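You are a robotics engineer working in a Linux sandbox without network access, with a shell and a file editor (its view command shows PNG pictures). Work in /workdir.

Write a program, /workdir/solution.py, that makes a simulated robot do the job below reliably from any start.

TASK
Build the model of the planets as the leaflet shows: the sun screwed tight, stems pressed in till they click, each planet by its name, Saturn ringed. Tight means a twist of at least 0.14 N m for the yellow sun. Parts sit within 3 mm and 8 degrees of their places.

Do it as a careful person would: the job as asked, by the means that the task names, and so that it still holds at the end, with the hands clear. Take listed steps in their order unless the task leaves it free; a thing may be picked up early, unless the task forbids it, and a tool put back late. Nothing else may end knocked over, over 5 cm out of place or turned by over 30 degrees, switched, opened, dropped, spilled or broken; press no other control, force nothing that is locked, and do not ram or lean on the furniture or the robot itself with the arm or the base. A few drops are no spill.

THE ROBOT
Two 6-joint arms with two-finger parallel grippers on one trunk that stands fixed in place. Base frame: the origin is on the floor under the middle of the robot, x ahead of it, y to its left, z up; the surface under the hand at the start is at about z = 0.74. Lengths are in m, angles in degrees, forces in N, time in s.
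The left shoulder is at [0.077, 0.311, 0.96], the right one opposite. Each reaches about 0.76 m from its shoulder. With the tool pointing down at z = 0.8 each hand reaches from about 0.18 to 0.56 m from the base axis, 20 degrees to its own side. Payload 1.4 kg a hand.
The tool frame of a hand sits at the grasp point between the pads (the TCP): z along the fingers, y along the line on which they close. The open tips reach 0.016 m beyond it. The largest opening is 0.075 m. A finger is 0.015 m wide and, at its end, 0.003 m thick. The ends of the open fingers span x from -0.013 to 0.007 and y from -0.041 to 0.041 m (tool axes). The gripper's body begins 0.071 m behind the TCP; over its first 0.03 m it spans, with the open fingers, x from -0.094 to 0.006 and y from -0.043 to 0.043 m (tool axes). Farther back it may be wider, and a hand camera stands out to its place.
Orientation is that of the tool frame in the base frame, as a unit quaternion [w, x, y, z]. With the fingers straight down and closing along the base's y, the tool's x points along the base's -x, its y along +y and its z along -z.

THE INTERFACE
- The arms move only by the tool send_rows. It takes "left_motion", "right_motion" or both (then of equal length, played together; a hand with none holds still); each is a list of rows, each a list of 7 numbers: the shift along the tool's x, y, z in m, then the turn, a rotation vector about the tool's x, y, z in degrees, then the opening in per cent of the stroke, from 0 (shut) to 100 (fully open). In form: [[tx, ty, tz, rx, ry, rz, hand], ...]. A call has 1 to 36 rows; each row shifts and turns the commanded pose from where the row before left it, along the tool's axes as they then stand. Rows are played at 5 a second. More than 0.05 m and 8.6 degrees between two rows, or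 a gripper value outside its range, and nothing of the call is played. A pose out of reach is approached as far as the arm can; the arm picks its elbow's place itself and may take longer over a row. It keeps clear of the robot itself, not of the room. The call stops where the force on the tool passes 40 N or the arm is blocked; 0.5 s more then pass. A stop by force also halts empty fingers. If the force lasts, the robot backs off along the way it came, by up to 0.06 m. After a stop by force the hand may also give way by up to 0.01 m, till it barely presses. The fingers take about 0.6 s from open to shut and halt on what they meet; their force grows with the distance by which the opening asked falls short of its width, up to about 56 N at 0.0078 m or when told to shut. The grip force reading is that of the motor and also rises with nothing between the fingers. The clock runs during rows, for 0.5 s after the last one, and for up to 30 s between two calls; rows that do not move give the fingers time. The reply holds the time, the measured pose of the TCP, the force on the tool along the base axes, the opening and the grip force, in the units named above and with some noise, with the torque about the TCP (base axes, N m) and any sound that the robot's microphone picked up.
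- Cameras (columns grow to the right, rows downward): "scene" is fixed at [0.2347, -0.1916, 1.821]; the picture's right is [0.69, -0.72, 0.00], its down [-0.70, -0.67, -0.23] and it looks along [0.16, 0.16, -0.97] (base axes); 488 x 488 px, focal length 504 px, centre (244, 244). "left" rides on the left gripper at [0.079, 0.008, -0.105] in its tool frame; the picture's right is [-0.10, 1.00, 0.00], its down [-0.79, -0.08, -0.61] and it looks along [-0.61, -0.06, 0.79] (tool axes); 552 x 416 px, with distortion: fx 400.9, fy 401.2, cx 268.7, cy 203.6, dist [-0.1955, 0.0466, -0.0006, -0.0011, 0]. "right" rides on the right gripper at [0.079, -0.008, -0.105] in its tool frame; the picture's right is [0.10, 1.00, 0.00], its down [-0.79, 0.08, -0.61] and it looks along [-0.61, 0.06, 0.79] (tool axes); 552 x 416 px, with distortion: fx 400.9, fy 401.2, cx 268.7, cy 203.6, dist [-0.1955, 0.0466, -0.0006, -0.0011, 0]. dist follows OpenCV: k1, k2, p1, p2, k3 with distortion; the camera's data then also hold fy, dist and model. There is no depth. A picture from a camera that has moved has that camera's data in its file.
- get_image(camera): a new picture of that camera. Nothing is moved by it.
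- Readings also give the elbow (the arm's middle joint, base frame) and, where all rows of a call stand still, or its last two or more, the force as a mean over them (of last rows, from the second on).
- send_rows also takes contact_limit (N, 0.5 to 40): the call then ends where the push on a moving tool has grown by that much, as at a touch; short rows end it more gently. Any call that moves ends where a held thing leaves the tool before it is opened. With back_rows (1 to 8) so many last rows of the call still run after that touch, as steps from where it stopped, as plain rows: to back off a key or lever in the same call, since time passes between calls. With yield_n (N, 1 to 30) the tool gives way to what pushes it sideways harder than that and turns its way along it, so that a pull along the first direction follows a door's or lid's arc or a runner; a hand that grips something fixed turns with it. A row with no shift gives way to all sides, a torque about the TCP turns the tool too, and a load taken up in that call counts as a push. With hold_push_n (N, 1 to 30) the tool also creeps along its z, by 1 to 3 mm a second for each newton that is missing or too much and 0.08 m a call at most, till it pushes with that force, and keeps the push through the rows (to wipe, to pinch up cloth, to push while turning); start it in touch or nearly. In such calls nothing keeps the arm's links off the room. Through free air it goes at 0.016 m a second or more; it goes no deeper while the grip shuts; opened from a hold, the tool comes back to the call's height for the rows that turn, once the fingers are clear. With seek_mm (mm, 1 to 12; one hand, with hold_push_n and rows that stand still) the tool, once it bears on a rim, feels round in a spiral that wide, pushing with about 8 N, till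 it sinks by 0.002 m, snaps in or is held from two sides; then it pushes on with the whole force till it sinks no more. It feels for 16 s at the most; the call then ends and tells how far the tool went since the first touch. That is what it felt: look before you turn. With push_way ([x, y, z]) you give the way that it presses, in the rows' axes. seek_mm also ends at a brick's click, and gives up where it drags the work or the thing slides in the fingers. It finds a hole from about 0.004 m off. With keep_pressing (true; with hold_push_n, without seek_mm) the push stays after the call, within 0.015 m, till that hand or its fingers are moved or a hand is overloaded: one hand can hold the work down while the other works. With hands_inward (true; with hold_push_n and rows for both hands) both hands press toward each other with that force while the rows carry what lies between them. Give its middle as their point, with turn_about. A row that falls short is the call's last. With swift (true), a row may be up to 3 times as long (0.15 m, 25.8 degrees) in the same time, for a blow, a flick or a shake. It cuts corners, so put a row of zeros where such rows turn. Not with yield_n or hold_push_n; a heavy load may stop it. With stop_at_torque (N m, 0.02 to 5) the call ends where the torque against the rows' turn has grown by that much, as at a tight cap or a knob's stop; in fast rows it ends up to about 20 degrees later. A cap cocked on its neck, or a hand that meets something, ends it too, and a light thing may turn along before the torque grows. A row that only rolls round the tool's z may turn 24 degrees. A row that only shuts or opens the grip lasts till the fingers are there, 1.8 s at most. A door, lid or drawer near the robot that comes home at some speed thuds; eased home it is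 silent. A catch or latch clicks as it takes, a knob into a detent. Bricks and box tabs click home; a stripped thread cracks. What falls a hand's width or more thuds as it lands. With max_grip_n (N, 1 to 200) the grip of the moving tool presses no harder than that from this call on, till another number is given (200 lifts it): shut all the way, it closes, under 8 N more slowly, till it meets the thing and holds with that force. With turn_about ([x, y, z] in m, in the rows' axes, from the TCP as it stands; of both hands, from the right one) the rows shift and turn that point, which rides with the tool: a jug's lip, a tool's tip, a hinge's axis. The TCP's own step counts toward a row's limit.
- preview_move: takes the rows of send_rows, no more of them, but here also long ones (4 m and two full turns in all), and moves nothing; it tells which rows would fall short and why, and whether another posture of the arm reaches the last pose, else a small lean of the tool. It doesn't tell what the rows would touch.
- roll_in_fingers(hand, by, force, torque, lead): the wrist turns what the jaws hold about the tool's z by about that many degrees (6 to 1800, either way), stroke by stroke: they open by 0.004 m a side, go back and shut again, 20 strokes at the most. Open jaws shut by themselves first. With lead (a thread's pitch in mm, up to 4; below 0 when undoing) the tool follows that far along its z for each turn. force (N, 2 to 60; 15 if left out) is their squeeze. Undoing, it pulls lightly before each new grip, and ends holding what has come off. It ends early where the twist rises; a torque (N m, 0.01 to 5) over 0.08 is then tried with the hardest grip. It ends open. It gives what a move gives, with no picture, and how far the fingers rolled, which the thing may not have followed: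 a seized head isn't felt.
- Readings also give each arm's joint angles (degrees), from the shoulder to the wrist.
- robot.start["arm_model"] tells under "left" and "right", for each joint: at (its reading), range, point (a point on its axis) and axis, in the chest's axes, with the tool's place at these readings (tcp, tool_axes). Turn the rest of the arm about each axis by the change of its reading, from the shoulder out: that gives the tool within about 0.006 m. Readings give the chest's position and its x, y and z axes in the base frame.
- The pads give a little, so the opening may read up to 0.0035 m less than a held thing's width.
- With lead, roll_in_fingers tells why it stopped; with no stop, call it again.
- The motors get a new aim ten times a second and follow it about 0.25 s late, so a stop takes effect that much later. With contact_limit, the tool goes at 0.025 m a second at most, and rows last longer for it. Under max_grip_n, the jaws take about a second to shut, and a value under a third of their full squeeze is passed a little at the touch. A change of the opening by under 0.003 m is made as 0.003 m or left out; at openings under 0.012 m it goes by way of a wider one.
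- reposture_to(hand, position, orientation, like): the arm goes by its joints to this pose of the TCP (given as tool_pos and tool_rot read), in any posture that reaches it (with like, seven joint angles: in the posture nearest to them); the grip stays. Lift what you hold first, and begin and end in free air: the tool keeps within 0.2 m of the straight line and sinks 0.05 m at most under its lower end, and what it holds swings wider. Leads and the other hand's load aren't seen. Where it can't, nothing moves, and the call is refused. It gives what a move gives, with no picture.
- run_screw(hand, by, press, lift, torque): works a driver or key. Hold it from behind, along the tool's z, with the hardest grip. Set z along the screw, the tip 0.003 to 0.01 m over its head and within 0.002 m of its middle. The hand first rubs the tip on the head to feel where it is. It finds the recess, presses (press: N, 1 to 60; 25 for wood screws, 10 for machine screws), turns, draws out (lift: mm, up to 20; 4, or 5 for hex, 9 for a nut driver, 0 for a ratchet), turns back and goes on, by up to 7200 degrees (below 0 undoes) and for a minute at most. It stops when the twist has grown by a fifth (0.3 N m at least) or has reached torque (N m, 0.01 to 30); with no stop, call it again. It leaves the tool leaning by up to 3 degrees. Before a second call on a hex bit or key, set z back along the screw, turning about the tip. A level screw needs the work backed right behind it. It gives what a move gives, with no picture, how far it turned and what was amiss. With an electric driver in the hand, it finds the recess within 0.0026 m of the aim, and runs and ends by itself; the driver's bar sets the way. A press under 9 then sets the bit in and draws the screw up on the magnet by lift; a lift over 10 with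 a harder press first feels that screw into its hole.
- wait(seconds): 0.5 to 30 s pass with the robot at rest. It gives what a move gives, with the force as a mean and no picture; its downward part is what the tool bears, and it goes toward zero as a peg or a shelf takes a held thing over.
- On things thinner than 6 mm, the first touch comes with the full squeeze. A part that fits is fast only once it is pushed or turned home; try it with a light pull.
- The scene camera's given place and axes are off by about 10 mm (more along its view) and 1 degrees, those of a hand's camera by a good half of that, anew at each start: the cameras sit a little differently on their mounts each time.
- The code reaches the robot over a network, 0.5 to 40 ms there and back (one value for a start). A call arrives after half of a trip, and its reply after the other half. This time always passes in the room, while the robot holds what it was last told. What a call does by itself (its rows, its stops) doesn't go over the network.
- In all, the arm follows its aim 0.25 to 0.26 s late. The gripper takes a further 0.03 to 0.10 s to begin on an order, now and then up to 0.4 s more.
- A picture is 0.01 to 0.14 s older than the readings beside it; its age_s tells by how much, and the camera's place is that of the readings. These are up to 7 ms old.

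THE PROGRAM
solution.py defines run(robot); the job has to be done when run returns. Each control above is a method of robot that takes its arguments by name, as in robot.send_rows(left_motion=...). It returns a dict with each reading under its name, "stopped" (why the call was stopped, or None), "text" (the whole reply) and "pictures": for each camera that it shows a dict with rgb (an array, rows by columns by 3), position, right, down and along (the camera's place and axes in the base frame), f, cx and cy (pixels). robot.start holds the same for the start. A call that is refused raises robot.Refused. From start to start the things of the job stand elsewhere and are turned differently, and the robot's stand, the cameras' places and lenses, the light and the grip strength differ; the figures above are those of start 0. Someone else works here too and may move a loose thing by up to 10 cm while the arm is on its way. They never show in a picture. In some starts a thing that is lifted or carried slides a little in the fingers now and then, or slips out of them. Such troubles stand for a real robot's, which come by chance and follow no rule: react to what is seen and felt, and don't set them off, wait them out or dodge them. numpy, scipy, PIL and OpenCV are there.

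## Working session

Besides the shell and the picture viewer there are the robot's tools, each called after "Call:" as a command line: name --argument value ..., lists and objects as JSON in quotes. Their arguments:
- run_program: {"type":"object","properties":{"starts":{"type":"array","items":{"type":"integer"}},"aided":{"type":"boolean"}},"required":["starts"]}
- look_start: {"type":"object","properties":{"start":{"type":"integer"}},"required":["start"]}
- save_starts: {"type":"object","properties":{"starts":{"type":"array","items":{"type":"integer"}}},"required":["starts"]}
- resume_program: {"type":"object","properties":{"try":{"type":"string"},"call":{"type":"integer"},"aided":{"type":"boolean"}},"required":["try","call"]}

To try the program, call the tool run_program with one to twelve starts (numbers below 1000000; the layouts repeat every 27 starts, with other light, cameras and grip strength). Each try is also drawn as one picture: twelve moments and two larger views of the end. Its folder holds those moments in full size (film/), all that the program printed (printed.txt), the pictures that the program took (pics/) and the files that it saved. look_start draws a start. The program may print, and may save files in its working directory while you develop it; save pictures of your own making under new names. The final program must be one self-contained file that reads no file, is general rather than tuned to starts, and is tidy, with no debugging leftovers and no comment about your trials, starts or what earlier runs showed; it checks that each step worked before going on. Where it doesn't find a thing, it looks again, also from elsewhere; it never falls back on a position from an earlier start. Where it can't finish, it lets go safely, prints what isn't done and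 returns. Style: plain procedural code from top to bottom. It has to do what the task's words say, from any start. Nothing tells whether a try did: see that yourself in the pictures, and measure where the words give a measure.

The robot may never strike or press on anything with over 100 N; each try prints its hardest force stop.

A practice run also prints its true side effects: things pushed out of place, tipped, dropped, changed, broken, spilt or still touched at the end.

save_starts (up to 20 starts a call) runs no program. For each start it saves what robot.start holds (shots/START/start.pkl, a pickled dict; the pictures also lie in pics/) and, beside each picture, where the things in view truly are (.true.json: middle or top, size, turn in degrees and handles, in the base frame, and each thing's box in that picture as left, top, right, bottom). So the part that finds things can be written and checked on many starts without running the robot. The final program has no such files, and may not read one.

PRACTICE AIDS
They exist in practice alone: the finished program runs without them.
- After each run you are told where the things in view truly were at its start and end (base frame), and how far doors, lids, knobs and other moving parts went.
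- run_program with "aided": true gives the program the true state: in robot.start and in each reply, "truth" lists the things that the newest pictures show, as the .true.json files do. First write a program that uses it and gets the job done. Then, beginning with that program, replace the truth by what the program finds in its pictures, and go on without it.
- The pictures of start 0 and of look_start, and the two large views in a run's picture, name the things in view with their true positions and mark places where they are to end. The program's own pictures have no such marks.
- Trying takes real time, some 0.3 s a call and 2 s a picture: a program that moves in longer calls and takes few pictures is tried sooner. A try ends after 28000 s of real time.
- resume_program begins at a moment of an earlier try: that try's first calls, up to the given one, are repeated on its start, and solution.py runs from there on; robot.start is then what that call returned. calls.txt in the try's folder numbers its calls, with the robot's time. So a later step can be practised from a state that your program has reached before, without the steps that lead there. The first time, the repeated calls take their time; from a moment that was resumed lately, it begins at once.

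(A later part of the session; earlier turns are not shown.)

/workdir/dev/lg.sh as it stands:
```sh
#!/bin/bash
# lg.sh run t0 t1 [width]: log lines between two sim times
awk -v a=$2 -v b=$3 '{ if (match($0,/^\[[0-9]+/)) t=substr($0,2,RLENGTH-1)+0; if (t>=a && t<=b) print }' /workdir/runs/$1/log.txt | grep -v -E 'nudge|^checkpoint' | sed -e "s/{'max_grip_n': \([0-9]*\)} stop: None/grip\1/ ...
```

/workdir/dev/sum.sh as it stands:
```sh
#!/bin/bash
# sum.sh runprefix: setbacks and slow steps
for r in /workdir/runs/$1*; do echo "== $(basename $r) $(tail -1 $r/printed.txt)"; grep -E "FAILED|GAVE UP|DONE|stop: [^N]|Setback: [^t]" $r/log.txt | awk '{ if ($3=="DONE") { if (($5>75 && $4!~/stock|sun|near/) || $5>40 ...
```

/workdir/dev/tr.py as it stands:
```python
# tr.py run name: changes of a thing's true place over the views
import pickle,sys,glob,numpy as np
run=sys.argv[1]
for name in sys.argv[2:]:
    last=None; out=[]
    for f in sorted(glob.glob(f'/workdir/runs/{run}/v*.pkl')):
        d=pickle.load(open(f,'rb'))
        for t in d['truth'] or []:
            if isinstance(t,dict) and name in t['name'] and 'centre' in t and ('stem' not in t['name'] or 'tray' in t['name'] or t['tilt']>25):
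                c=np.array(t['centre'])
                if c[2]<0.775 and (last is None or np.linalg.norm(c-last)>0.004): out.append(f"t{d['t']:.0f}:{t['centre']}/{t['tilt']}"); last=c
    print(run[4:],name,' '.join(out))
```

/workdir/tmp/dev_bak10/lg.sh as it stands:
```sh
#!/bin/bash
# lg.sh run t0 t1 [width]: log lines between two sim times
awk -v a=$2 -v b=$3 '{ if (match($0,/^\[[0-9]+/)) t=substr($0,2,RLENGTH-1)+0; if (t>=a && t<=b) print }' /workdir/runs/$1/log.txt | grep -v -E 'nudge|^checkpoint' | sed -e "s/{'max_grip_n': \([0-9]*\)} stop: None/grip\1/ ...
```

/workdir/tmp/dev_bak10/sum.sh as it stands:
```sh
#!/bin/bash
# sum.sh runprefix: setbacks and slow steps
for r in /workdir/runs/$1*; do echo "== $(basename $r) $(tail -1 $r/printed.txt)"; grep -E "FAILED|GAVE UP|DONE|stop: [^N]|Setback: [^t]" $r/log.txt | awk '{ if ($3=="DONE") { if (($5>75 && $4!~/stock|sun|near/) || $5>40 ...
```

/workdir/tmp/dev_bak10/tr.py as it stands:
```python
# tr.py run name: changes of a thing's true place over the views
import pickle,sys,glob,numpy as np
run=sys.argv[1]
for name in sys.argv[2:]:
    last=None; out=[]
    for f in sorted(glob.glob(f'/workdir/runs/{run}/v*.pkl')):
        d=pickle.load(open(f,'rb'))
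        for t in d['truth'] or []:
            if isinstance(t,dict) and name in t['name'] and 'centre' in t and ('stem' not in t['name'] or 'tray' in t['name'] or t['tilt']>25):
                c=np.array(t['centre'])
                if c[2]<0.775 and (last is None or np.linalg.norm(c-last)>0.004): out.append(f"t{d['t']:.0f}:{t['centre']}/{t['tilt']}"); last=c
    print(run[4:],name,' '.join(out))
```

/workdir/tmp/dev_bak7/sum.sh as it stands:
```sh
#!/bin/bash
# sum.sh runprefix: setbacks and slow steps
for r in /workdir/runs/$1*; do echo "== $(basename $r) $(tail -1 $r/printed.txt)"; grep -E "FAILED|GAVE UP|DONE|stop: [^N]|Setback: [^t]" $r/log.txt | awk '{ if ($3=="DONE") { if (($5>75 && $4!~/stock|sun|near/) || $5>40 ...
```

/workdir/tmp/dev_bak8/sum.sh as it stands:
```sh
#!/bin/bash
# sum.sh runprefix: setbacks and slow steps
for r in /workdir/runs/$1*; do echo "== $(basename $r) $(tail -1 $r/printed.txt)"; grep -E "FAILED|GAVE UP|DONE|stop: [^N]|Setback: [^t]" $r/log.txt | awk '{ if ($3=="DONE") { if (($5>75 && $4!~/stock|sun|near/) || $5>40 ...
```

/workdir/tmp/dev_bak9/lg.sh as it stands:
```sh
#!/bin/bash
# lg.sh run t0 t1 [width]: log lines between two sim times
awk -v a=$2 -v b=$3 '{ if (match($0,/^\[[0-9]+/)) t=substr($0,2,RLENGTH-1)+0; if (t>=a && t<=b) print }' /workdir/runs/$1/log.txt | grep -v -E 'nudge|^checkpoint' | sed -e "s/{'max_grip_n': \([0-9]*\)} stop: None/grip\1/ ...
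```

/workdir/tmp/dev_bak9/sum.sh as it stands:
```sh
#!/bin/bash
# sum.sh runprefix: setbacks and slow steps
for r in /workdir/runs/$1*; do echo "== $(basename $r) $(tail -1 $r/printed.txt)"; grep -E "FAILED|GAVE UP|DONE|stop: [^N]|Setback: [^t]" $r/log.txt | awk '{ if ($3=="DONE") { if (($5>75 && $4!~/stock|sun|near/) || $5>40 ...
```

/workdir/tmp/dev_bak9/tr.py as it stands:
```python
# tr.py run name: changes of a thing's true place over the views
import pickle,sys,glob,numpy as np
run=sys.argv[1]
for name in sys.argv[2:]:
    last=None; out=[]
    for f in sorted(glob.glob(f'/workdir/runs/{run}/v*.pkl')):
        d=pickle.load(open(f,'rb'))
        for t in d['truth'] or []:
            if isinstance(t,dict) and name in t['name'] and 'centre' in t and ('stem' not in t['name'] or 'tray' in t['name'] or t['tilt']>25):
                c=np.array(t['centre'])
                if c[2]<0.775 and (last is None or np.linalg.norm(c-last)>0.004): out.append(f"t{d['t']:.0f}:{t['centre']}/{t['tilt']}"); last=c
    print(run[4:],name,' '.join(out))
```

Call:
run_program --starts '[216,218,220,226,229,236]' --aided true

```text
start 216: the program ran to its end; ended at 1746 s after 1397 calls; force stops 0; side effects: none; picture: runs/057_start216/film.png
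truly, at the start (base frame, m): planet board middle [0.437, 0.004, 0.77], turned -168.0 degrees; grey planet middle [0.516, -0.325, 0.754], turned -90.0 degrees; cream planet middle [0.451, -0.245, 0.757], turned -90.0 degrees; blue planet middle [0.584, -0.326, 0.757], turned -90.0 degrees; red planet middle [0.516, -0.245, 0.755], turned -90.0 degrees; orange planet middle [0.656, -0.246, 0.766], turned -90.0 degrees; planet ring middle [0.635, 0.358, 0.755], turned -92.0 degrees; beige planet middle [0.656, -0.326, 0.762], turned -90.0 degrees; teal planet middle [0.451, -0.325, 0.76], turned -90.0 degrees; purple planet middle [0.584, -0.246, 0.759], turned -90.0 degrees; short silver stem middle [0.358, 0.221, 0.746], turned 57.0 degrees; long gold stem middle [0.437, 0.354, 0.786], turned -92.0 degrees; short silver stem middle [0.48, 0.283, 0.771], turned -92.0 degrees; long gold stem middle [0.482, 0.353, 0.786], turned -92.0 degrees; short silver stem middle [0.525, 0.282, 0.771], turned -92.0 degrees; long gold stem middle [0.527, 0.352, 0.786], turned -92.0 degrees
truly, at the end (base frame, m): planet board middle [0.392, 0.033, 0.77], turned -129.0 degrees; grey planet middle [0.41, 0.119, 0.8], turned -45.0 degrees; cream planet middle [0.461, 0.048, 0.833], turned -58.0 degrees; blue planet middle [0.377, 0.078, 0.803], turned -37.0 degrees; red planet middle [0.427, 0.004, 0.831], turned -108.0 degrees; orange planet middle [0.336, 0.026, 0.812], turned -46.0 degrees; planet ring middle [0.383, -0.049, 0.838], turned -174.0 degrees; beige planet middle [0.383, -0.05, 0.838], turned -51.0 degrees; teal planet middle [0.289, -0.032, 0.806], turned -37.0 degrees; purple planet middle [0.338, -0.106, 0.835], turned -50.0 degrees; long gold stem middle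 [0.462, 0.048, 0.79], turned -135.0 degrees; long gold stem middle [0.427, 0.005, 0.79], turned -140.0 degrees; long gold stem middle [0.384, -0.05, 0.79], turned -147.0 degrees; long gold stem middle [0.339, -0.106, 0.79], turned -155.0 degrees; yellow sun middle [0.475, 0.136, 0.817], turned -111.0 degrees; teal t-shirt middle [0.492, 0.587, 0.784], its own corners (two of the hem, then the upper outer ends) [[0.398, 0.58, 0.743], [0.502, 0.606, 0.742], [0.411, 0.459, 0.752], [0.423, 0.647, 0.741]], the middle of its top edge [0.602, 0.556, 0.745], 12% lying open
The model is built.

start 218: the program ran to its end; ended at 1756 s after 1365 calls; force stops 0; side effects: none; picture: runs/057_start218/film.png
truly, at the start (base frame, m): planet board middle [0.457, 0.165, 0.77], turned -19.0 degrees; grey planet middle [0.496, -0.205, 0.754], turned -90.0 degrees; cream planet middle [0.431, -0.125, 0.757], turned -90.0 degrees; blue planet middle [0.564, -0.205, 0.757], turned -90.0 degrees; red planet middle [0.496, -0.125, 0.755], turned -90.0 degrees; orange planet middle [0.636, -0.125, 0.766], turned -90.0 degrees; planet ring middle [0.632, 0.46, 0.755], turned -90.0 degrees; teal planet middle [0.431, -0.205, 0.76], turned -90.0 degrees; purple planet middle [0.564, -0.125, 0.759], turned -90.0 degrees; short silver stem middle [0.346, 0.383, 0.746], turned 96.0 degrees; long gold stem middle [0.435, 0.45, 0.786], turned -90.0 degrees; short silver stem middle [0.48, 0.38, 0.771], turned -90.0 degrees; long gold stem middle [0.48, 0.45, 0.786], turned -90.0 degrees; short silver stem middle [0.525, 0.38, 0.771], turned -90.0 degrees; long gold stem middle [0.525, 0.45, 0.786], turned -90.0 degrees; short silver stem middle [0.57, 0.38,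 0.771], turned -90.0 degrees
truly, at the end (base frame, m): planet board middle [0.353, 0.008, 0.77], turned 18.0 degrees; grey planet middle [0.292, -0.055, 0.8], turned -45.0 degrees; cream planet middle [0.287, 0.033, 0.833], turned -60.0 degrees; blue planet middle [0.341, -0.039, 0.803], turned -47.0 degrees; red planet middle [0.339, 0.05, 0.831], turned -100.0 degrees; orange planet middle [0.404, -0.018, 0.812], turned -66.0 degrees; planet ring middle [0.405, 0.073, 0.838], turned -157.0 degrees; beige planet middle [0.405, 0.073, 0.838], turned -54.0 degrees; teal planet middle [0.475, 0.005, 0.806], turned -58.0 degrees; purple planet middle [0.474, 0.095, 0.835], turned -97.0 degrees; short silver stem middle [0.475, 0.006, 0.775], turned -163.0 degrees; long gold stem middle [0.287, 0.033, 0.79], turned -161.0 degrees; short silver stem middle [0.292, -0.055, 0.775], turned -157.0 degrees; long gold stem middle [0.339, 0.05, 0.79], turned -150.0 degrees; short silver stem middle [0.341, -0.039, 0.775], turned -150.0 degrees; long gold stem middle [0.406, 0.072, 0.79], turned -139.0 degrees
The model is built.

start 220: the program ran to its end; ended at 1576 s after 1209 calls; force stops 0; side effects: none; picture: runs/057_start220/film.png
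truly, at the start (base frame, m): planet board middle [0.51, 0.087, 0.77], turned -94.0 degrees; grey planet middle [0.497, -0.269, 0.754], turned -90.0 degrees; cream planet middle [0.432, -0.189, 0.757], turned -90.0 degrees; blue planet middle [0.565, -0.269, 0.757], turned -90.0 degrees; red planet middle [0.497, -0.189, 0.755], turned -90.0 degrees; orange planet middle [0.637, -0.188, 0.766], turned -90.0 degrees; planet ring middle [0.632, 0.41, 0.755], turned -90.0 degrees; beige planet middle [0.637, -0.268, 0.762], turned -90.0 degrees; teal planet middle [0.432, -0.269, 0.76], turned -90.0 degrees; purple planet middle [0.565, -0.189, 0.759], turned -90.0 degrees; short silver stem middle [0.329, 0.355, 0.746], turned 180.0 degrees; long gold stem middle [0.435, 0.4, 0.786], turned -90.0 degrees; short silver stem middle [0.48, 0.33, 0.771], turned -90.0 degrees; long gold stem middle [0.48, 0.4, 0.786], turned -90.0 degrees; short silver stem middle [0.525, 0.33, 0.771], turned -90.0 degrees; long gold stem middle [0.525, 0.4, 0.786], turned -90.0 degrees
truly, at the end (base frame, m): planet board middle [0.373, 0.068, 0.77], turned -56.0 degrees; grey planet middle [0.296, 0.111, 0.8], turned -15.0 degrees; cream planet middle [0.379, 0.139, 0.833], turned -43.0 degrees; blue planet middle [0.325, 0.067, 0.803], turned -30.0 degrees; red planet middle [0.41, 0.093, 0.831], turned -76.0 degrees; orange planet middle [0.362, 0.013, 0.812], turned -56.0 degrees; planet ring middle [0.449, 0.034, 0.838], turned -166.0 degrees; beige planet middle [0.449, 0.035, 0.838], turned -53.0 degrees; teal planet middle [0.403, -0.05, 0.806], turned -49.0 degrees; purple planet middle [0.489, -0.025, 0.835], turned -111.0 degrees; short silver stem middle [0.404, -0.05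, 0.775], turned 79.0 degrees; long gold stem middle [0.41, 0.093, 0.79], turned -134.0 degrees; long gold stem middle [0.449, 0.035, 0.79], turned -137.0 degrees; short silver stem middle [0.362, 0.013, 0.775], turned -138.0 degrees; long gold stem middle [0.489, -0.025, 0.79], turned -140.0 degrees; yellow sun middle [0.3, 0.178, 0.817], turned -119.0 degrees
The model is built.

start 226: the program ran to its end; ended at 2801 s after 2159 calls; force stops 0; side effects: none; picture: runs/057_start226/film.png
truly, at the start (base frame, m): planet board middle [0.443, 0.191, 0.77], turned 21.0 degrees; grey planet middle [0.499, -0.155, 0.754], turned -90.0 degrees; cream planet middle [0.435, -0.075, 0.757], turned -90.0 degrees; blue planet middle [0.567, -0.156, 0.757], turned -90.0 degrees; red planet middle [0.5, -0.075, 0.755], turned -90.0 degrees; orange planet middle [0.64, -0.076, 0.766], turned -90.0 degrees; planet ring middle [0.633, 0.501, 0.755], turned -89.0 degrees; beige planet middle [0.639, -0.156, 0.762], turned -90.0 degrees; teal planet middle [0.434, -0.155, 0.76], turned -90.0 degrees; purple planet middle [0.568, -0.076, 0.759], turned -90.0 degrees; short silver stem middle [0.288, 0.414, 0.746], turned 173.0 degrees; long gold stem middle [0.436, 0.489, 0.786], turned -89.0 degrees; short silver stem middle [0.482, 0.419, 0.771], turned -89.0 degrees; long gold stem middle [0.481, 0.489, 0.786], turned -89.0 degrees; short silver stem middle [0.527, 0.42, 0.771], turned -89.0 degrees; long gold stem middle [0.526, 0.49, 0.786], turned -89.0 degrees
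truly, at the end (base frame, m): planet board middle [0.342, -0.018, 0.77], turned 57.0 degrees; grey planet middle [0.526, -0.186, 0.754], turned -82.0 degrees; cream planet middle [0.451, -0.116, 0.757], turned -82.0 degrees; blue planet middle [0.594, -0.177, 0.757], turned -82.0 degrees; red planet middle [0.516, -0.107, 0.755], turned -82.0 degrees; orange planet middle [0.654, -0.088, 0.766], turned -82.0 degrees; planet ring middle [0.633, 0.501, 0.755], turned -89.0 degrees; beige planet middle [0.665, -0.167, 0.762], turned -82.0 degrees; teal planet middle [0.462, -0.195, 0.76], turned -82.0 degrees; purple planet middle [0.583, -0.098, 0.759], turned -82.0 degrees; long gold stem middle [0.436, 0.489, 0.786], turned -89.0 degrees; short silver stem middle [0.482, 0.419, 0.771], turned -89.0 degrees; long gold stem middle [0.481, 0.489, 0.786], turned -89.0 degrees; short silver stem middle [0.527, 0.42, 0.771], turned -89.0 degrees; long gold stem middle [0.526, 0.49, 0.786], turned -89.0 degrees; short silver stem middle [0.572, 0.42, 0.771], turned -89.0 degrees
Setback: the sun part did not go into its place
Setback: the sun part did not go into its place
Setback: the sun part did not go into its place
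Setback: the sun part did not go into its place
ABORT

start 229: the program ran to its end; ended at 1501 s after 1198 calls; force stops 0; side effects: none; picture: runs/057_start229/film.png
truly, at the start (base frame, m): planet board middle [0.441, -0.134, 0.77], turned 26.0 degrees; grey planet middle [0.505, -0.45, 0.754], turned -90.0 degrees; cream planet middle [0.44, -0.37, 0.757], turned -90.0 degrees; blue planet middle [0.573, -0.45, 0.757], turned -90.0 degrees; red planet middle [0.505, -0.37, 0.755], turned -90.0 degrees; orange planet middle [0.645, -0.37, 0.766], turned -90.0 degrees; planet ring middle [0.632, 0.228, 0.755], turned -88.0 degrees; beige planet middle [0.645, -0.45, 0.762], turned -90.0 degrees; teal planet middle [0.44, -0.45, 0.76], turned -90.0 degrees; purple planet middle [0.573, -0.37, 0.759], turned -90.0 degrees; short silver stem middle [0.438, 0.139, 0.771], turned -88.0 degrees; long gold stem middle [0.435, 0.209, 0.786], turned -88.0 degrees; short silver stem middle [0.483, 0.141, 0.771], turned -88.0 degrees; long gold stem middle [0.48, 0.211, 0.786], turned -88.0 degrees; short silver stem middle [0.528, 0.143, 0.771], turned -88.0 degrees; long gold stem middle [0.525, 0.213, 0.786], turned -88.0 degrees
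truly, at the end (base frame, m): planet board middle [0.374, -0.023, 0.77], turned -11.0 degrees; grey planet middle [0.29, -0.048, 0.8], turned -24.0 degrees; cream planet middle [0.328, 0.031, 0.833], turned -28.0 degrees; blue planet middle [0.34, -0.058, 0.803], turned -32.0 degrees; red planet middle [0.382, 0.021, 0.831], turned 14.0 degrees; orange planet middle [0.405, -0.07, 0.812], turned -49.0 degrees; planet ring middle [0.451, 0.008, 0.838], turned -168.0 degrees; beige planet middle [0.451, 0.008, 0.838], turned -22.0 degrees; teal planet middle [0.479, -0.084, 0.806], turned -41.0 degrees; purple planet middle [0.522, -0.006, 0.835], turned -9.0 degrees; long gold stem middle [0.382, 0.021, 0.79], turned -119.0 degrees; short silver stem middle [0.406, -0.07, 0.775], turned -119.0 degrees; long gold stem middle [0.451, 0.008, 0.79], turned -115.0 degrees; short silver stem middle [0.479, -0.084, 0.775], turned -117.0 degrees; long gold stem middle [0.522, -0.006, 0.79], turned -112.0 degrees; yellow sun middle [0.244, 0.002, 0.817], turned -141.0 degrees
The model is built.

start 236: the program ran to its end; ended at 1700 s after 1337 calls; force stops 0; side effects: none; picture: runs/057_start236/film.png
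truly, at the start (base frame, m): planet board middle [0.453, 0.096, 0.77], turned -1.0 degrees; grey planet middle [0.495, -0.272, 0.754], turned -87.0 degrees; cream planet middle [0.425, -0.196, 0.757], turned -87.0 degrees; blue planet middle [0.563, -0.268, 0.757], turned -87.0 degrees; red planet middle [0.49, -0.192, 0.755], turned -87.0 degrees; orange planet middle [0.63, -0.184, 0.766], turned -87.0 degrees; planet ring middle [0.636, 0.399, 0.755], turned -91.0 degrees; beige planet middle [0.635, -0.263, 0.762], turned -87.0 degrees; teal planet middle [0.43, -0.276, 0.76], turned -87.0 degrees; purple planet middle [0.558, -0.188, 0.759], turned -87.0 degrees; short silver stem middle [0.397, 0.361, 0.746], turned -79.0 degrees; long gold stem middle [0.439, 0.393, 0.786], turned -91.0 degrees; short silver stem middle [0.482, 0.322, 0.771], turned -91.0 degrees; long gold stem middle [0.484, 0.392, 0.786], turned -91.0 degrees; short silver stem middle [0.527, 0.321, 0.771], turned -91.0 degrees; long gold stem middle [0.529, 0.391, 0.786], turned -91.0 degrees
truly, at the end (base frame, m): planet board middle [0.365, -0.031, 0.77], turned 19.0 degrees; grey planet middle [0.303, -0.094, 0.8], turned -69.0 degrees; cream planet middle [0.298, -0.006, 0.833], turned -51.0 degrees; blue planet middle [0.353, -0.077, 0.803], turned -52.0 degrees; red planet middle [0.35, 0.012, 0.831], turned -93.0 degrees; orange planet middle [0.416, -0.056, 0.812], turned -63.0 degrees; planet ring middle [0.418, 0.035, 0.838], turned -169.0 degrees; beige planet middle [0.417, 0.035, 0.838], turned -20.0 degrees; teal planet middle [0.486, -0.032, 0.806], turned -58.0 degrees; purple planet middle [0.485, 0.057, 0.835], turned -67.0 degrees; long gold stem middle [0.298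, -0.006, 0.79], turned -158.0 degrees; long gold stem middle [0.35, 0.012, 0.79], turned -148.0 degrees; short silver stem middle [0.353, -0.077, 0.775], turned -150.0 degrees; long gold stem middle [0.417, 0.034, 0.79], turned -140.0 degrees; short silver stem middle [0.415, -0.056, 0.775], turned -146.0 degrees; long gold stem middle [0.485, 0.057, 0.79], turned -131.0 degrees
The model is built.
```

```bash
cd /workdir; dev/sum.sh 057 | cut -c1-200; grep -E "DRAG|TOOK|sunk|board \[" runs/057_start226/log.txt | cut -c1-170 | head -50
```

```text
== 057_start216 The model is built.
[857 set_stem_Mars 186
[967 set_stem_Saturn 110
[1317 set_stem_Uranus 152
== 057_start218 The model is built.
[770 screw_sun 510
[1273 set_stem_Uranus 117
[1600 set_planet_Mercury 86
== 057_start220 The model is built.
[1125 set_stem_Uranus 178
== 057_start226 ABORT
[257 c134] FAILED the ring part was not found search<take_stock<take_stock<persist<persist
[889 c669] FAILED the sun part did not go into its place insert<insert<set_sun<screw_sun<traced
[1366 c1094] FAILED the sun part did not go into its place insert<insert<set_sun<screw_sun<traced
[1585 c1210] FAILED the ring part was not found search<take_stock<take_stock<persist<persist
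[2217 c1700] FAILED the sun part did not go into its place insert<insert<set_sun<screw_sun<traced
[2731 c2114] FAILED the sun part did not go into its place insert<insert<set_sun<screw_sun<traced
== 057_start229 The model is built.
[1343 set_planet_Mercury 80
== 057_start236 The model is built.
[958 set_stem_Neptune 169
[1251 set_stem_Uranus 150
[257 c134] board [430.7 194.1 762. ] 21.2 parts post[308 146 762] long[422 495 787] long[468 496 787] long[515 496 787] long[559 497 787] short[470 425 772] short[515 425
[282 c154] DRAG [ 17.2 -41.6] got [ 11.5 -50.8] turn plan 8.3 got 9.2 awk 54.3
[300 c169] DRAG [45. 0.] got [36.3 1.3] turn plan 4.4 got 0.6 awk 65.9
[320 c185] DRAG [-63.6 -63.6] got [-65.4 -64. ] turn plan 3.5 got -1.6 awk 28.3
[341 c202] DRAG [34.4 83.1] got [32. 78.7] turn plan -11.3 got 3.9 awk 61.9
[359 c217] DRAG [-45.  0.] got [-44.  3.4] turn plan -4.3 got -7.7 awk 47.0
[378 c234] DRAG [ -0. -45.] got [ -1. -46.8] turn plan 7.3 got 6.5 awk 35.8
[400 c254] DRAG [ -0. -90.] got [ -1.2 -88.1] turn plan 13.0 got 12.2 awk 16.4
[419 c271] DRAG [-17.2 -41.6] got [-19.8 -43.7] turn plan 3.1 got 4.3 awk 7.6
[445 c290] TOOK sun left tilt30 room41
[488 c319] sunk? False [ 0.5 -1.6 1.4] est [258.7 -66.6 830.9] true ('planet board', [0.357, 0.035, 0.77], 0)
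[530 c350] sunk? False [-0.1 2.2 -2.6] est [253.7 -64.1 826.5] true ('planet board', [0.355, 0.034, 0.77], 0)
[584 c402] sunk? False [ 0.3 2. -2.8] est [252.6 -59.3 826.4] true ('planet board', [0.354, 0.036, 0.77], 0)
[620 c430] sunk? False [ 3.9 -2.2 1.6] est [253.9 -61.5 831.1] true ('planet board', [0.353, 0.038, 0.77], 0)
[655 c458] sunk? False [-1.5 -3.5 1.5] est [249.4 -62.4 830.9] true ('planet board', [0.353, 0.038, 0.77], 0)
[688 c486] sunk? False [15.3 2.3 -0.5] est [262.4 -59.9 829. ] true ('planet board', [0.353, 0.038, 0.77], 0)
[714 c509] sunk? False [ 0.1 2.1 -2.7] est [249.5 -55.7 826.5] true ('planet board', [0.353, 0.038, 0.77], 0)
[747 c537] sunk? False [ 5.8 -3.4 1.5] est [252.6 -58. 831. ] true ('planet board', [0.352, 0.041, 0.77], 0)
[770 c560] sunk? False [ 0.1 1.7 -2.9] est [246.1 -51.6 826.4] true ('planet board', [0.352, 0.041, 0.77], 0)
[804 c588] sunk? False [-0.2 -1.1 1.3] est [244.2 -51. 830.6] true ('planet board', [0.351, 0.043, 0.77], 0)
[837 c616] sunk? False [ -1. -11.4  0.1] est [243.6 -60.5 829.3] true ('planet board', [0.351, 0.043, 0.77], 0)
[868 c645] sunk? False [15.5 -0.7 -0.9] est [256. -53.6 828.5] true ('planet board', [0.351, 0.043, 0.77], 0)
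[936 c712] TOOK sun left tilt30 room42
[975 c739] sunk? False [ 0.8 -0.8 1.5] est [245.7 -51.2 830.5] true ('planet board', [0.351, 0.043, 0.77], 0)
[1011 c767] sunk? False [ 2.9 -1.7 1.6] est [246.8 -52.2 830.7] true ('planet board', [0.351, 0.043, 0.77], 0)
[1046 c795] sunk? False [ 3. -3.6 1.9] est [246. -54.5 830.4] true ('planet board', [0.351, 0.043, 0.77], 0)
[1072 c819] sunk? False [-0.1 2.3 -2.6] est [243.4 -46.9 826.9] true ('planet board', [0.35, 0.044, 0.77], 0)
[1107 c847] sunk? False [ 2.7 -0.4 1.5] est [243.9 -47. 830.7] true ('planet board', [0.349, 0.045, 0.77], 0)
[1140 c875] sunk? False [-1.2 -3.4 1.7] est [239.8 -50.5 830.4] true ('planet board', [0.349, 0.045, 0.77], 0)
[1173 c903] sunk? False [ 2.6 -7.1 1.8] est [243.1 -54.4 830.7] true ('planet board', [0.349, 0.045, 0.77], 0)
[1198 c926] sunk? False [ 0.  2. -2.6] est [238.9 -43.9 826.1] true ('planet board', [0.348, 0.046, 0.77], 0)
[1229 c954] sunk? False [ 4. -2.7 1.8] est [242.6 -46.9 830.4] true ('planet board', [0.348, 0.047, 0.77], 0)
[1254 c979] sunk? False [ 0.1 1.8 -2.8] est [237.8 -41.9 826.4] true ('planet board', [0.348, 0.047, 0.77], 0)
[1284 c1010] sunk? False [-1.9 -0.5 0.9] est [233.9 -40.5 829.8] true ('planet board', [0.347, 0.048, 0.77], 0)
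[1310 c1038] sunk? False [-1.1 0.2 0.8] est [234.6 -38.9 829.2] true ('planet board', [0.347, 0.048, 0.77], 0)
[1335 c1065] sunk? False [ 1.6 -2.7 1.4] est [236.4 -44.6 830.8] true ('planet board', [0.347, 0.048, 0.77], 0)
[1362 c1093] sunk? False [-0.7 4.2 -1. ] est [230.9 -23. 826.7] true ('planet board', [0.346, 0.056, 0.77], 0)
[1585 c1210] board [333.2 58.8 762.6] 39.2 parts post[231 -25 764] long[423 495 787] long[468 496 787] long[515 497 787] long[559 498 787] short[469 426 773] short[515 42
[1611 c1228] DRAG [ 83.1 -34.4] got [ 65.7 -37. ] turn plan 15.4 got 11.1 awk 11.8
[1630 c1244] DRAG [ 0. 45.] got [-4.6 20.5] turn plan -5.6 got -1.8 awk 14.8
[1651 c1263] DRAG [-17.2 41.6] got [-19.7 40.8] turn plan -7.7 got -5.0 awk 20.0
[1668 c1278] DRAG [ -0. -45.] got [ -2.4 -45.5] turn plan 5.8 got 6.2 awk 10.9
[1688 c1295] DRAG [ -0. -90.] got [ 0.3 -92.5] turn plan 9.7 got 11.3 awk 3.4
[1710 c1310] TOOK sun left tilt30 room41
[1777 c1363] sunk? False [-0.3 -2.6 1.6] est [ 273. -143.  832.1] true ('planet board', [0.348, -0.023, 0.77], 0)
[1820 c1392] sunk? False [ 4.6 -3.  1.3] est [ 276.8 -143.5 832. ] true ('planet board', [0.348, -0.023, 0.77], 0)
[1848 c1415] sunk? False [-0.4 2.4 -2.3] est [ 271.2 -138.1 827.4] true ('planet board', [0.348, -0.023, 0.77], 0)
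[1890 c1446] sunk? False [2.9 0.3 2.1] est [ 273. -138.5 831.9] true ('planet board', [0.346, -0.022, 0.77], 0)
[1930 c1477] sunk? False [ 0.4 -0.  2.1] est [ 269.8 -139.  831.9] true ('planet board', [0.346, -0.022, 0.77], 0)
[1970 c1506] sunk? False [ 5.1 -6.3 0.1] est [ 273.1 -144.4 832.2] true ('planet board', [0.346, -0.022, 0.77], 0)
```

View /workdir/runs/057_start226/film.png

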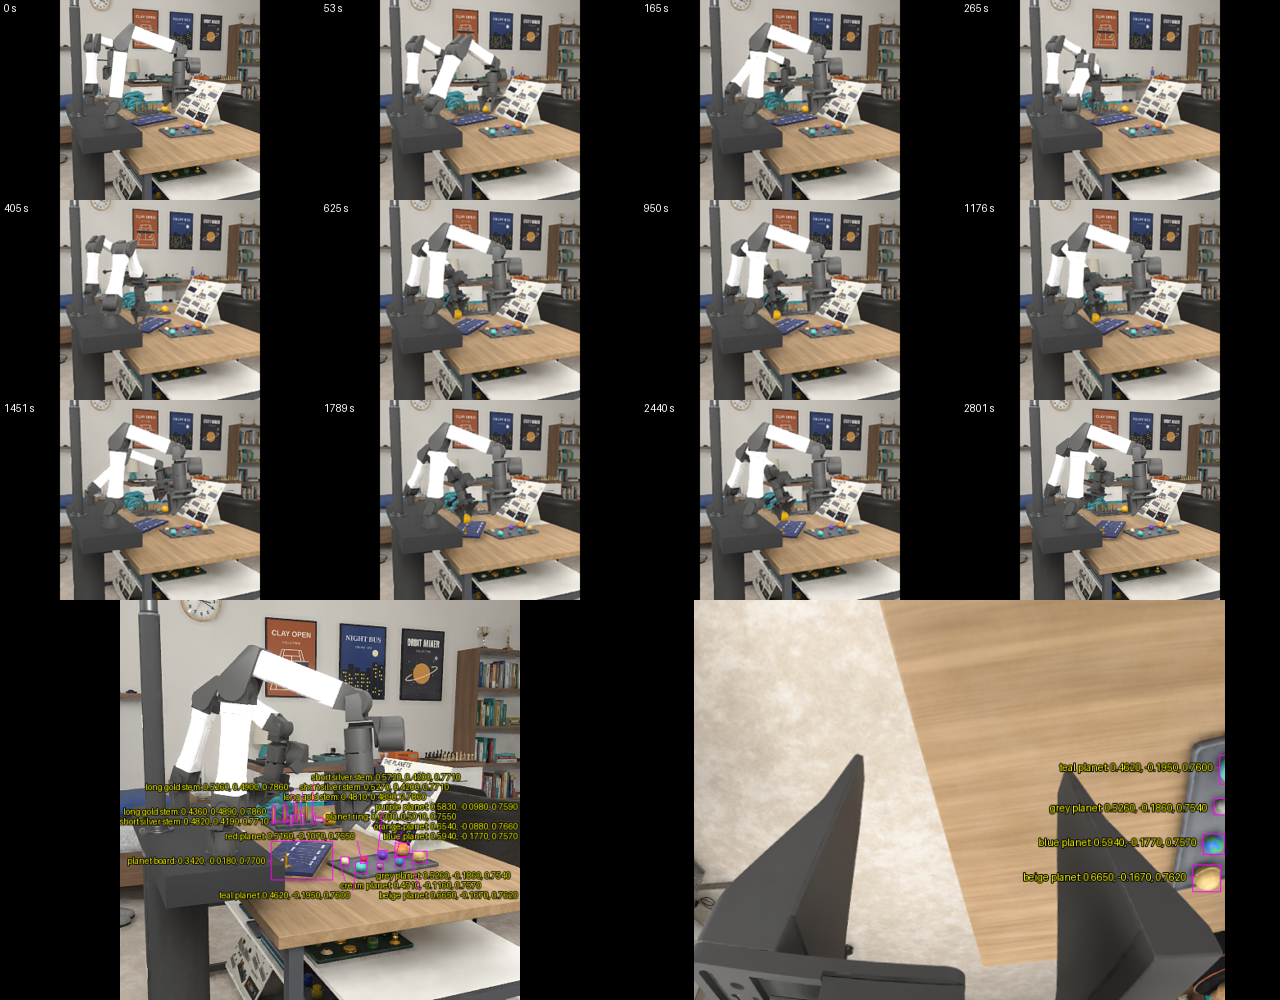

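```bash
cd /workdir; python3 dev/tr.py 057_start226 "cream planet" "orange planet" "board" | cut -c1-900; dev/lg.sh 057_start226 420 535 170
```

```text
start226 cream planet t8:[0.435, -0.075, 0.757]/0 t419:[0.435, -0.081, 0.757]/0 t1611:[0.45, -0.109, 0.757]/0 t1688:[0.451, -0.116, 0.757]/0
start226 orange planet t8:[0.64, -0.076, 0.766]/0 t1611:[0.653, -0.086, 0.766]/0
start226 board t8:[0.443, 0.191, 0.77]/0 t282:[0.445, 0.162, 0.77]/0 t300:[0.481, 0.163, 0.77]/0 t320:[0.418, 0.096, 0.77]/0 t341:[0.445, 0.183, 0.77]/0 t359:[0.41, 0.171, 0.77]/0 t378:[0.402, 0.137, 0.77]/0 t400:[0.383, 0.071, 0.77]/0 t419:[0.357, 0.035, 0.77]/0 t588:[0.353, 0.038, 0.77]/0 t774:[0.351, 0.043, 0.77]/0 t1198:[0.348, 0.046, 0.77]/0 t1362:[0.346, 0.056, 0.77]/0 t1611:[0.394, 0.038, 0.77]/0 t1630:[0.391, 0.058, 0.77]/0 t1651:[0.38, 0.09, 0.77]/0 t1668:[0.368, 0.054, 0.77]/0 t1688:[0.348, -0.023, 0.77]/0 t2005:[0.344, -0.02, 0.77]/0
[431 c274] travel l [623.4 420.5 822.2] head12 tilt30 room38
[431 c275] v87 sun/loose ok q0.90 s1.00 at[626.8 421.3 773.8] d[-0.  0. -4.3] lean0.0 intool[18.4 0.3 42.6]
[435 c280] v88 sun/loose ok q0.88 s1.00 at[626.8 421.4 772.9] d[0.4 0.1 0.8] lean0.0 intool[ 8.8 0.2 23.8]
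[438 c283] l grip200 F [1.5, 0.3, 0.6] gap 0.0591 tool [621.9 420.4 774. ] tilt30.2 cmd-read [ 0.3 -0.2 -0.1]
[443 c288] l grip200 F [-4.9, 0.2, -0.5] gap 0.0515 tool [620.3 419.2 776.1] tilt29.4 cmd-read [3.9 0.9 5.4]
[445 c290] TOOK sun left tilt30 room41
[445 c291] v89 sun/held q0.76/0.89/0.87/0.24!/0.14! s0.77 d[-0.4 -0.2 -2.7] lean0.6 intool[-4.7 -0.2 3.5] gap0.0515
[452 c292] travel l [233.7  3.7 925. ] head-72 tilt0 room22
[452 c293] v90 sun/held q0.97 s0.79 d[ 0.4 0.1 -0. ] lean29.5 intool[-4.3 -0.1 3.5] gap0.0515
[455 c295] travel l [254.4 -58.1 869.7] head-72 tilt29 room64
[455 c296] v91 sun/held q0.87/0.89 s0.79 d[-0.2 0. -0.1] lean0.2 intool[-4.5 -0.1 3.4] gap0.0515
[455 c296] v91 post/placed ok q0.83 s0.85 at[259.9 -68.9 762. ] d[-3.5 0.8 4.9] lean1.2 intool[41.4 0.4 98.2]
[459 c298] v92 sun/held q0.89 s0.79 d[-0.  0. -0.1] lean0.3 intool[-4.5 -0.1 3.3] gap0.0515
[459 c298] v92 post/placed ok q0.82 s0.97 at[259.3 -67.2 763.1] d[ 1. -0. -1.8] lean1.6 intool[39. -0. 81.6]
[463 c300] v93 sun/held q0.89 s0.79 d[ 0. -0.  0.1] lean0.3 intool[-4.5 -0.1 3.3] gap0.0515
[463 c300] v93 post/placed ok q0.83 s1.00 at[259. -66.7 763.8] d[ 0.2 -0.1 -0.9] lean1.8 intool[37.9 -0.2 70.1]
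[468 c304] v94 sun/held q0.79/0.79/0.78/0.28!/0.14! s0.79 d[-0. -0. 0.] lean0.2 intool[-4.5 -0.1 3.3] gap0.0515
[468 c304] v94 post/placed ok q0.87 s0.89 at[258.9 -65.8 764.3] d[ 0.1 -0.5 0.3] lean0.7 intool[32.5 -0. 65.9]
[470 c308] v95 sun/held q0.76/0.79/0.78/0.24!/0.14! s0.79 d[-0. -0. 0.] lean0.4 intool[-4.5 -0.1 3.4] gap0.0515
[470 c308] v95 post/placed ok q0.86 s0.82 at[258.7 -65.6 764.4] d[ 0.2 -0.7 -0.1] lean0.5 intool[29.2 0. 61.7]
[473 c312] v96 sun/held q0.79/0.79/0.82/0.32!/0.12! s0.79 d[-0. -0. 0.] lean0.4 intool[-4.5 -0.1 3.4] gap0.0515
[473 c312] v96 post/placed ok q0.85 s0.83 at[258.9 -65.8 763.9] d[ 0.1 -0.6 0. ] lean0.6 intool[29.3 0. 61.6]
[476 c315] push4/0 off [-0.6 -0.5 0.9] lean0.5 F [-1.0, 1.5, 3.5] T [-0.05, -0.02, 0.05]
[480 c316] push5/1.2 off [-0.8 -0.4 0.8] lean0.6 F [-0.3, 0.4, 5.9] T [0.02, -0.01, -0.04]
[484 c317] push5/2.1 off [-0.7 -0.3 0.7] lean0.6 F [0.1, 0.1, 6.6] T [0.13, 0.05, -0.01]
[488 c318] push5/3 off [-0.4 -1.1 1. ] lean0.8 F [1.0, -2.8, 7.0] T [0.15, 0.05, 0.05]
[488 c319] v97 sun/held q0.82/0.79/0.80/0.32! s0.79 d[-0. 0. 0.] lean0.8 intool[-4.5 -0.1 3.4] gap0.0515
[488 c319] v97 post/placed ok q0.86 s0.84 at[258. -65.3 763.5] d[ 0.1 -0.6 0. ] lean0.3 intool[30.4 0.4 61.1]
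[488 c319] sunk? False [ 0.5 -1.6 1.4] est [258.7 -66.6 830.9] true ('planet board', [0.357, 0.035, 0.77], 0)
[491 c321] v98 sun/held q0.82/0.82/0.81/0.18! s0.79 d[-0. -0. 0.] lean0.7 intool[-4.5 -0.1 3.4] gap0.0515
[491 c321] v98 post/placed ok q0.86 s0.85 at[258.6 -66.3 765. ] d[ 0.2 -0.7 0.1] lean0.3 intool[28.6 0.7 66.2]
[493 c323] v99 sun/held q0.89 s0.79 d[ 0. 0. -0.] lean0.1 intool[-4.5 -0.1 3.4] gap0.0515
[493 c323] v99 post/placed ok q0.76 s0.93 at[258. -67. 763.9] d[ 0. -0.8 1.2] lean0.8 intool[40.2 -0.9 84. ]
[497 c325] v100 sun/held q0.92 s0.79 d[-0. 0. -0.] lean0.4 intool[-4.5 -0.1 3.4] gap0.0515
[497 c325] v100 post/placed ok q0.82 s1.00 at[257.6 -67.1 763.6] d[ 0.2 -0.4 0.2] lean1.1 intool[38.4 -1.4 74.7]
[502 c329] v101 sun/held q0.82/0.82/0.85/0.29! s0.79 d[-0. -0. -0.] lean0.5 intool[-4.5 -0.1 3.4] gap0.0515
[502 c329] v101 post/placed ok q0.80 s1.00 at[257.8 -67.3 763.5] d[ 0.3 -0.8 0.4] lean0.6 intool[33.6 -0.5 70.4]
[504 c333] v102 sun/held q0.82/0.79/0.78/0.28! s0.79 d[0. 0. 0.] lean0.5 intool[-4.5 -0.1 3.4] gap0.0515
[504 c333] v102 post/placed ok q0.87 s0.87 at[257.8 -66.4 764.4] d[ 0.3 -0.8 -0.1] lean0.5 intool[31.1 -0. 64.5]
[507 c337] v103 sun/held q0.79/0.79/0.80/0.34!/0.10! s0.79 d[-0. -0. -0.] lean0.5 intool[-4.6 -0.1 3.4] gap0.0517
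[507 c337] v103 post/placed ok q0.86 s0.80 at[258.4 -66.3 764. ] d[ 0.2 -0.7 0.1] lean0.3 intool[28.8 0.3 62. ]
[510 c341] v104 sun/held q0.82/0.82/0.81/0.32! s0.79 d[-0. -0. 0.] lean0.6 intool[-4.6 -0.1 3.4] gap0.0517
[510 c341] v104 post/placed ok q0.85 s0.81 at[258.5 -66.4 763.8] d[ 0.1 -0.6 0.2] lean0.5 intool[29.  0.2 61.7]
[512 c343] push4/0 off [-1.5 -0.2 0.7] lean0.3 F [-1.2, 1.0, 4.3] T [0.04, 0.04, -0.01]
[516 c344] push5/1.2 off [-1.4 0.  0.4] lean0.4 F [-0.9, 0.2, 5.5] T [-0.02, -0.01, 0.04]
[519 c345] push5/2.1 off [-1.6 -0.1 0.4] lean0.3 F [-0.6, 1.1, 7.2] T [0.04, 0.06, -0.06]
[524 c346] push5/3 off [-3.9 2.8 -3.4] lean0.5 F [0.2, 2.8, 4.4] T [-0.17, -0.01, -0.01]
[525 c347] push4/0 off [-4.1 2.3 -3.2] lean0.4 F [1.5, -1.2, 4.9] T [0.07, 0.47, -0.06]
[526 c348] push6/0 off [-4.8 2.4 -3.6] lean0.5 F [0.4, 0.3, 6.0] T [-0.07, 0.29, -0.05]
[530 c349] push6/1 off [-4.9 2.2 -3.6] lean0.7 F [1.0, -0.9, 7.4] T [0.05, 0.29, -0.01]
[530 c350] v105 sun/held q0.76/0.84/0.84/0.19!/0.10! s0.79 d[-0.3 -0. -0.3] lean0.7 intool[-4.9 -0.1 3.2] gap0.0515
[530 c350] v105 post/placed ok q0.83 s0.65 at[253.7 -66.5 763.1] d[ 0.2 -0.7 0.2] lean0.2 intool[24.9 -0.6 59.2]
[530 c350] sunk? False [-0.1 2.2 -2.6] est [253.7 -64.1 826.5] true ('planet board', [0.355, 0.034, 0.77], 0)
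[533 c352] v106 sun/held q0.79/0.76/0.82/0.28!/0.12! s0.79 d[-0. -0. -0.] lean0.3 intool[-4.9 -0.1 3.2] gap0.0515
[533 c352] v106 post/placed ok q0.88 s0.88 at[253.5 -63.8 764.1] d[ 0.5 -1. -0. ] lean0.6 intool[31.6 -2.3 64.8]
[535 c354] v107 sun/held q0.87/0.87 s0.79 d[ 0. 0. -0.] lean0.3 intool[-4.9 -0.1 3.1] gap0.0515
[535 c354] v107 post/placed ok q0.79 s0.92 at[253.2 -64.2 763.4] d[ 0.1 -0.4 0.7] lean0.9 intool[40.7 -1. 82.4]
```

```bash
cd /workdir; cat dev/off.py dev/ov.py dev/hv.py | cut -c1-240
```

```text
# offline helper: exec all modules, load views
import glob,pickle,json,os,sys,time
for f in sorted(glob.glob('/workdir/dev/m[1-9]*.py')): exec(compile(open(f).read(),f,'exec'))
np.set_printoptions(precision=4,suppress=True,linewidth=200)
class _Fake:
    def get_image(s,camera): return {'pictures':{camera:s.p}}
def load_ck(run,name='cal'):
    d,c,n=pickle.load(open(f'/workdir/runs/{run}/ck_{name}.pkl','rb')); vars(S).update(d)
def load(run,n,reaim=True):
    d=pickle.load(open(f'/workdir/runs/{run}/v{n:03d}.pkl','rb'))
    S.robot=_Fake(); S.robot.p=dict(rgb=d['rgb8'],f=d['focal'][0],fy=d['focal'][1],cx=d['centre'][0]+.5,cy=d['centre'][1]+.5,dist=d['dist'])
    h=d['hand']; old=getattr(S,'reply',None)
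    v=rotvec(d['read'][:3,:3]) if np.trace(d['read'][:3,:3])>-0.99 else cv2.Rodrigues(d['read'][:3,:3])[0].ravel(); a=norm(v)
    S.reply={h+'_tool_rot':[np.cos(a/2),*(np.sin(a/2)*v/a)],h+'_tool_pos':d['read'][:3,3],h+'_finger_gap':d['gap']}
    view=look(h); view.read=d['read']
    if reaim: aim(view)
    else: view.tool,view.camera=d['tool'],d['camera']
    view.d=d; view.n=n
    return view
def count(run): return len(glob.glob(f'/workdir/runs/{run}/v*.pkl'))
def canvas(view,z=2): return cv2.resize(view.d['rgb8'][...,::-1].copy(),None,fx=z,fy=z,interpolation=cv2.INTER_CUBIC)
def dots(im,view,pts,col=(0,0,255),z=2,r=1):
    for p in project(view,np.asarray(pts).reshape(-1,3)): cv2.circle(im,tuple(int(v) for v in ((p+.5)*z-.5)*16),r*12,col,-1,cv2.LINE_AA,4)
def sheet(ims,cols,path='/workdir/tmp/a.png',flip=True):
    ims=[i[::-1,::-1] if flip else i for i in ims]
    while len(ims)%cols: ims.append(np.zeros_like(ims[0]))
    cv2.imwrite(path,np.vstack([np.hstack(ims[i:i+cols]) for i in range(0,len(ims),cols)]))
def truth(start):
    th={}
    for f in glob.glob(f'/workdir/shots/{start%27}/pics/*.true.json'):
        for t in json.load(open(f))['things']: th[(t['name'],tuple(t['centre']))]=t
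    return list(th.values())
RUNS=['009_start3','009_start14','010_start5','010_start16','010_start20','010_start26','010_start13']

def load_old(run):
    "checkpoints made with the older gauge: lift by 4 mm; returns all views"
    load_ck(run)
    for h in HANDS: S.errors[h][8]+=0.004
    S.board=flattened(S.board); S.cast={}; S.parts=[]; S.tray=None
    S.bare,S.low=np.zeros(GRID.shape[:2],bool),np.zeros(GRID.shape[:2],bool)
    vs=[load(run,n) for n in range(1,count(run)+1)]
    for h in HANDS: learn_cast(h,[v for v in vs if v.hand==h][1:9])
    return vs
def showmap(H):
    im=cv2.applyColorMap(np.uint8(np.clip((H-0.738)/0.06,0,1)**.6*255),cv2.COLORMAP_TURBO); return im[::-1,::-1].copy()
# ov.py cols zoom run:n ... : views with the believed parts drawn in (as pickled with the view)
exec(open('/workdir/dev/off.py').read())
cols,z=int(sys.argv[1]),float(sys.argv[2]); ims=[]
for a in sys.argv[3:]:
    if ':' in a: run,a=a.split(':')
    d=pickle.load(open(f'/workdir/runs/{run}/v{int(a):03d}.pkl','rb')); vars(S).update(d['extra']); S.board=d['board']
    v=load(run,int(a),False); im=canvas(v,z)
    for p in getattr(S,'parts',[]):
        if p.state=='held': continue
        eye=place(inverse(p.frame),v.camera[:3,3])
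        if place(inverse(v.camera),p.frame[:3,3])[2]>0.03: dots(im,v,place(p.frame,contours(p.shape,eye,16)[0]),z=z)
    pts=place(S.board,board_lines(np.zeros(3))[0][::3]); dots(im,v,pts[place(inverse(v.camera),pts)[:,2]>0.05],(0,255,0),z=z)
    im=im[::-1,::-1].copy(); cv2.putText(im,f"{run[4:]} {a} {d['hand'][0]} {d['who'][:30]}",(3,14),0,0.45,(0,0,255),1); ims.append(im)
sheet(ims,cols,flip=False)
# hv.py cols zoom half run:n ... : crops round the held part, raw and with the believed outline (before that view's fit)
exec(open('/workdir/dev/off.py').read())
cols,z,half=int(sys.argv[1]),float(sys.argv[2]),int(sys.argv[3]); ims=[]
for a in sys.argv[4:]:
    if ':' in a: run,a=a.split(':')
    d=pickle.load(open(f'/workdir/runs/{run}/v{int(a):03d}.pkl','rb')); vars(S).update(d['extra']); S.board=d['board']
    v=load(run,int(a),False); p=S.held[v.hand]; f=v.tool@inverse(p.carrier)@p.frame
    c=project(v,place(f,(p.shape.top+p.shape.bottom)/2*UP)); x,y=int(np.clip(c[0],half,552-half)),int(np.clip(c[1],half,416-half))
    for k in (0,1):
        im=canvas(v,z)
        if k: dots(im,v,place(f,contours(p.shape,place(inverse(f),v.camera[:3,3]),16)[0]),z=z)
        im=im[int((y-half)*z):int((y+half)*z),int((x-half)*z):int((x+half)*z)][::-1,::-1].copy(); cv2.putText(im,f"{run[4:]} {a}",(3,14),0,0.45,(0,0,255),1); ims.append(im)
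sheet(ims,cols,flip=False)
```

```bash
cd /workdir; python3 dev/ov.py 2 1.2 057_start226:90 95 104 105
```

```text
(no output)
```

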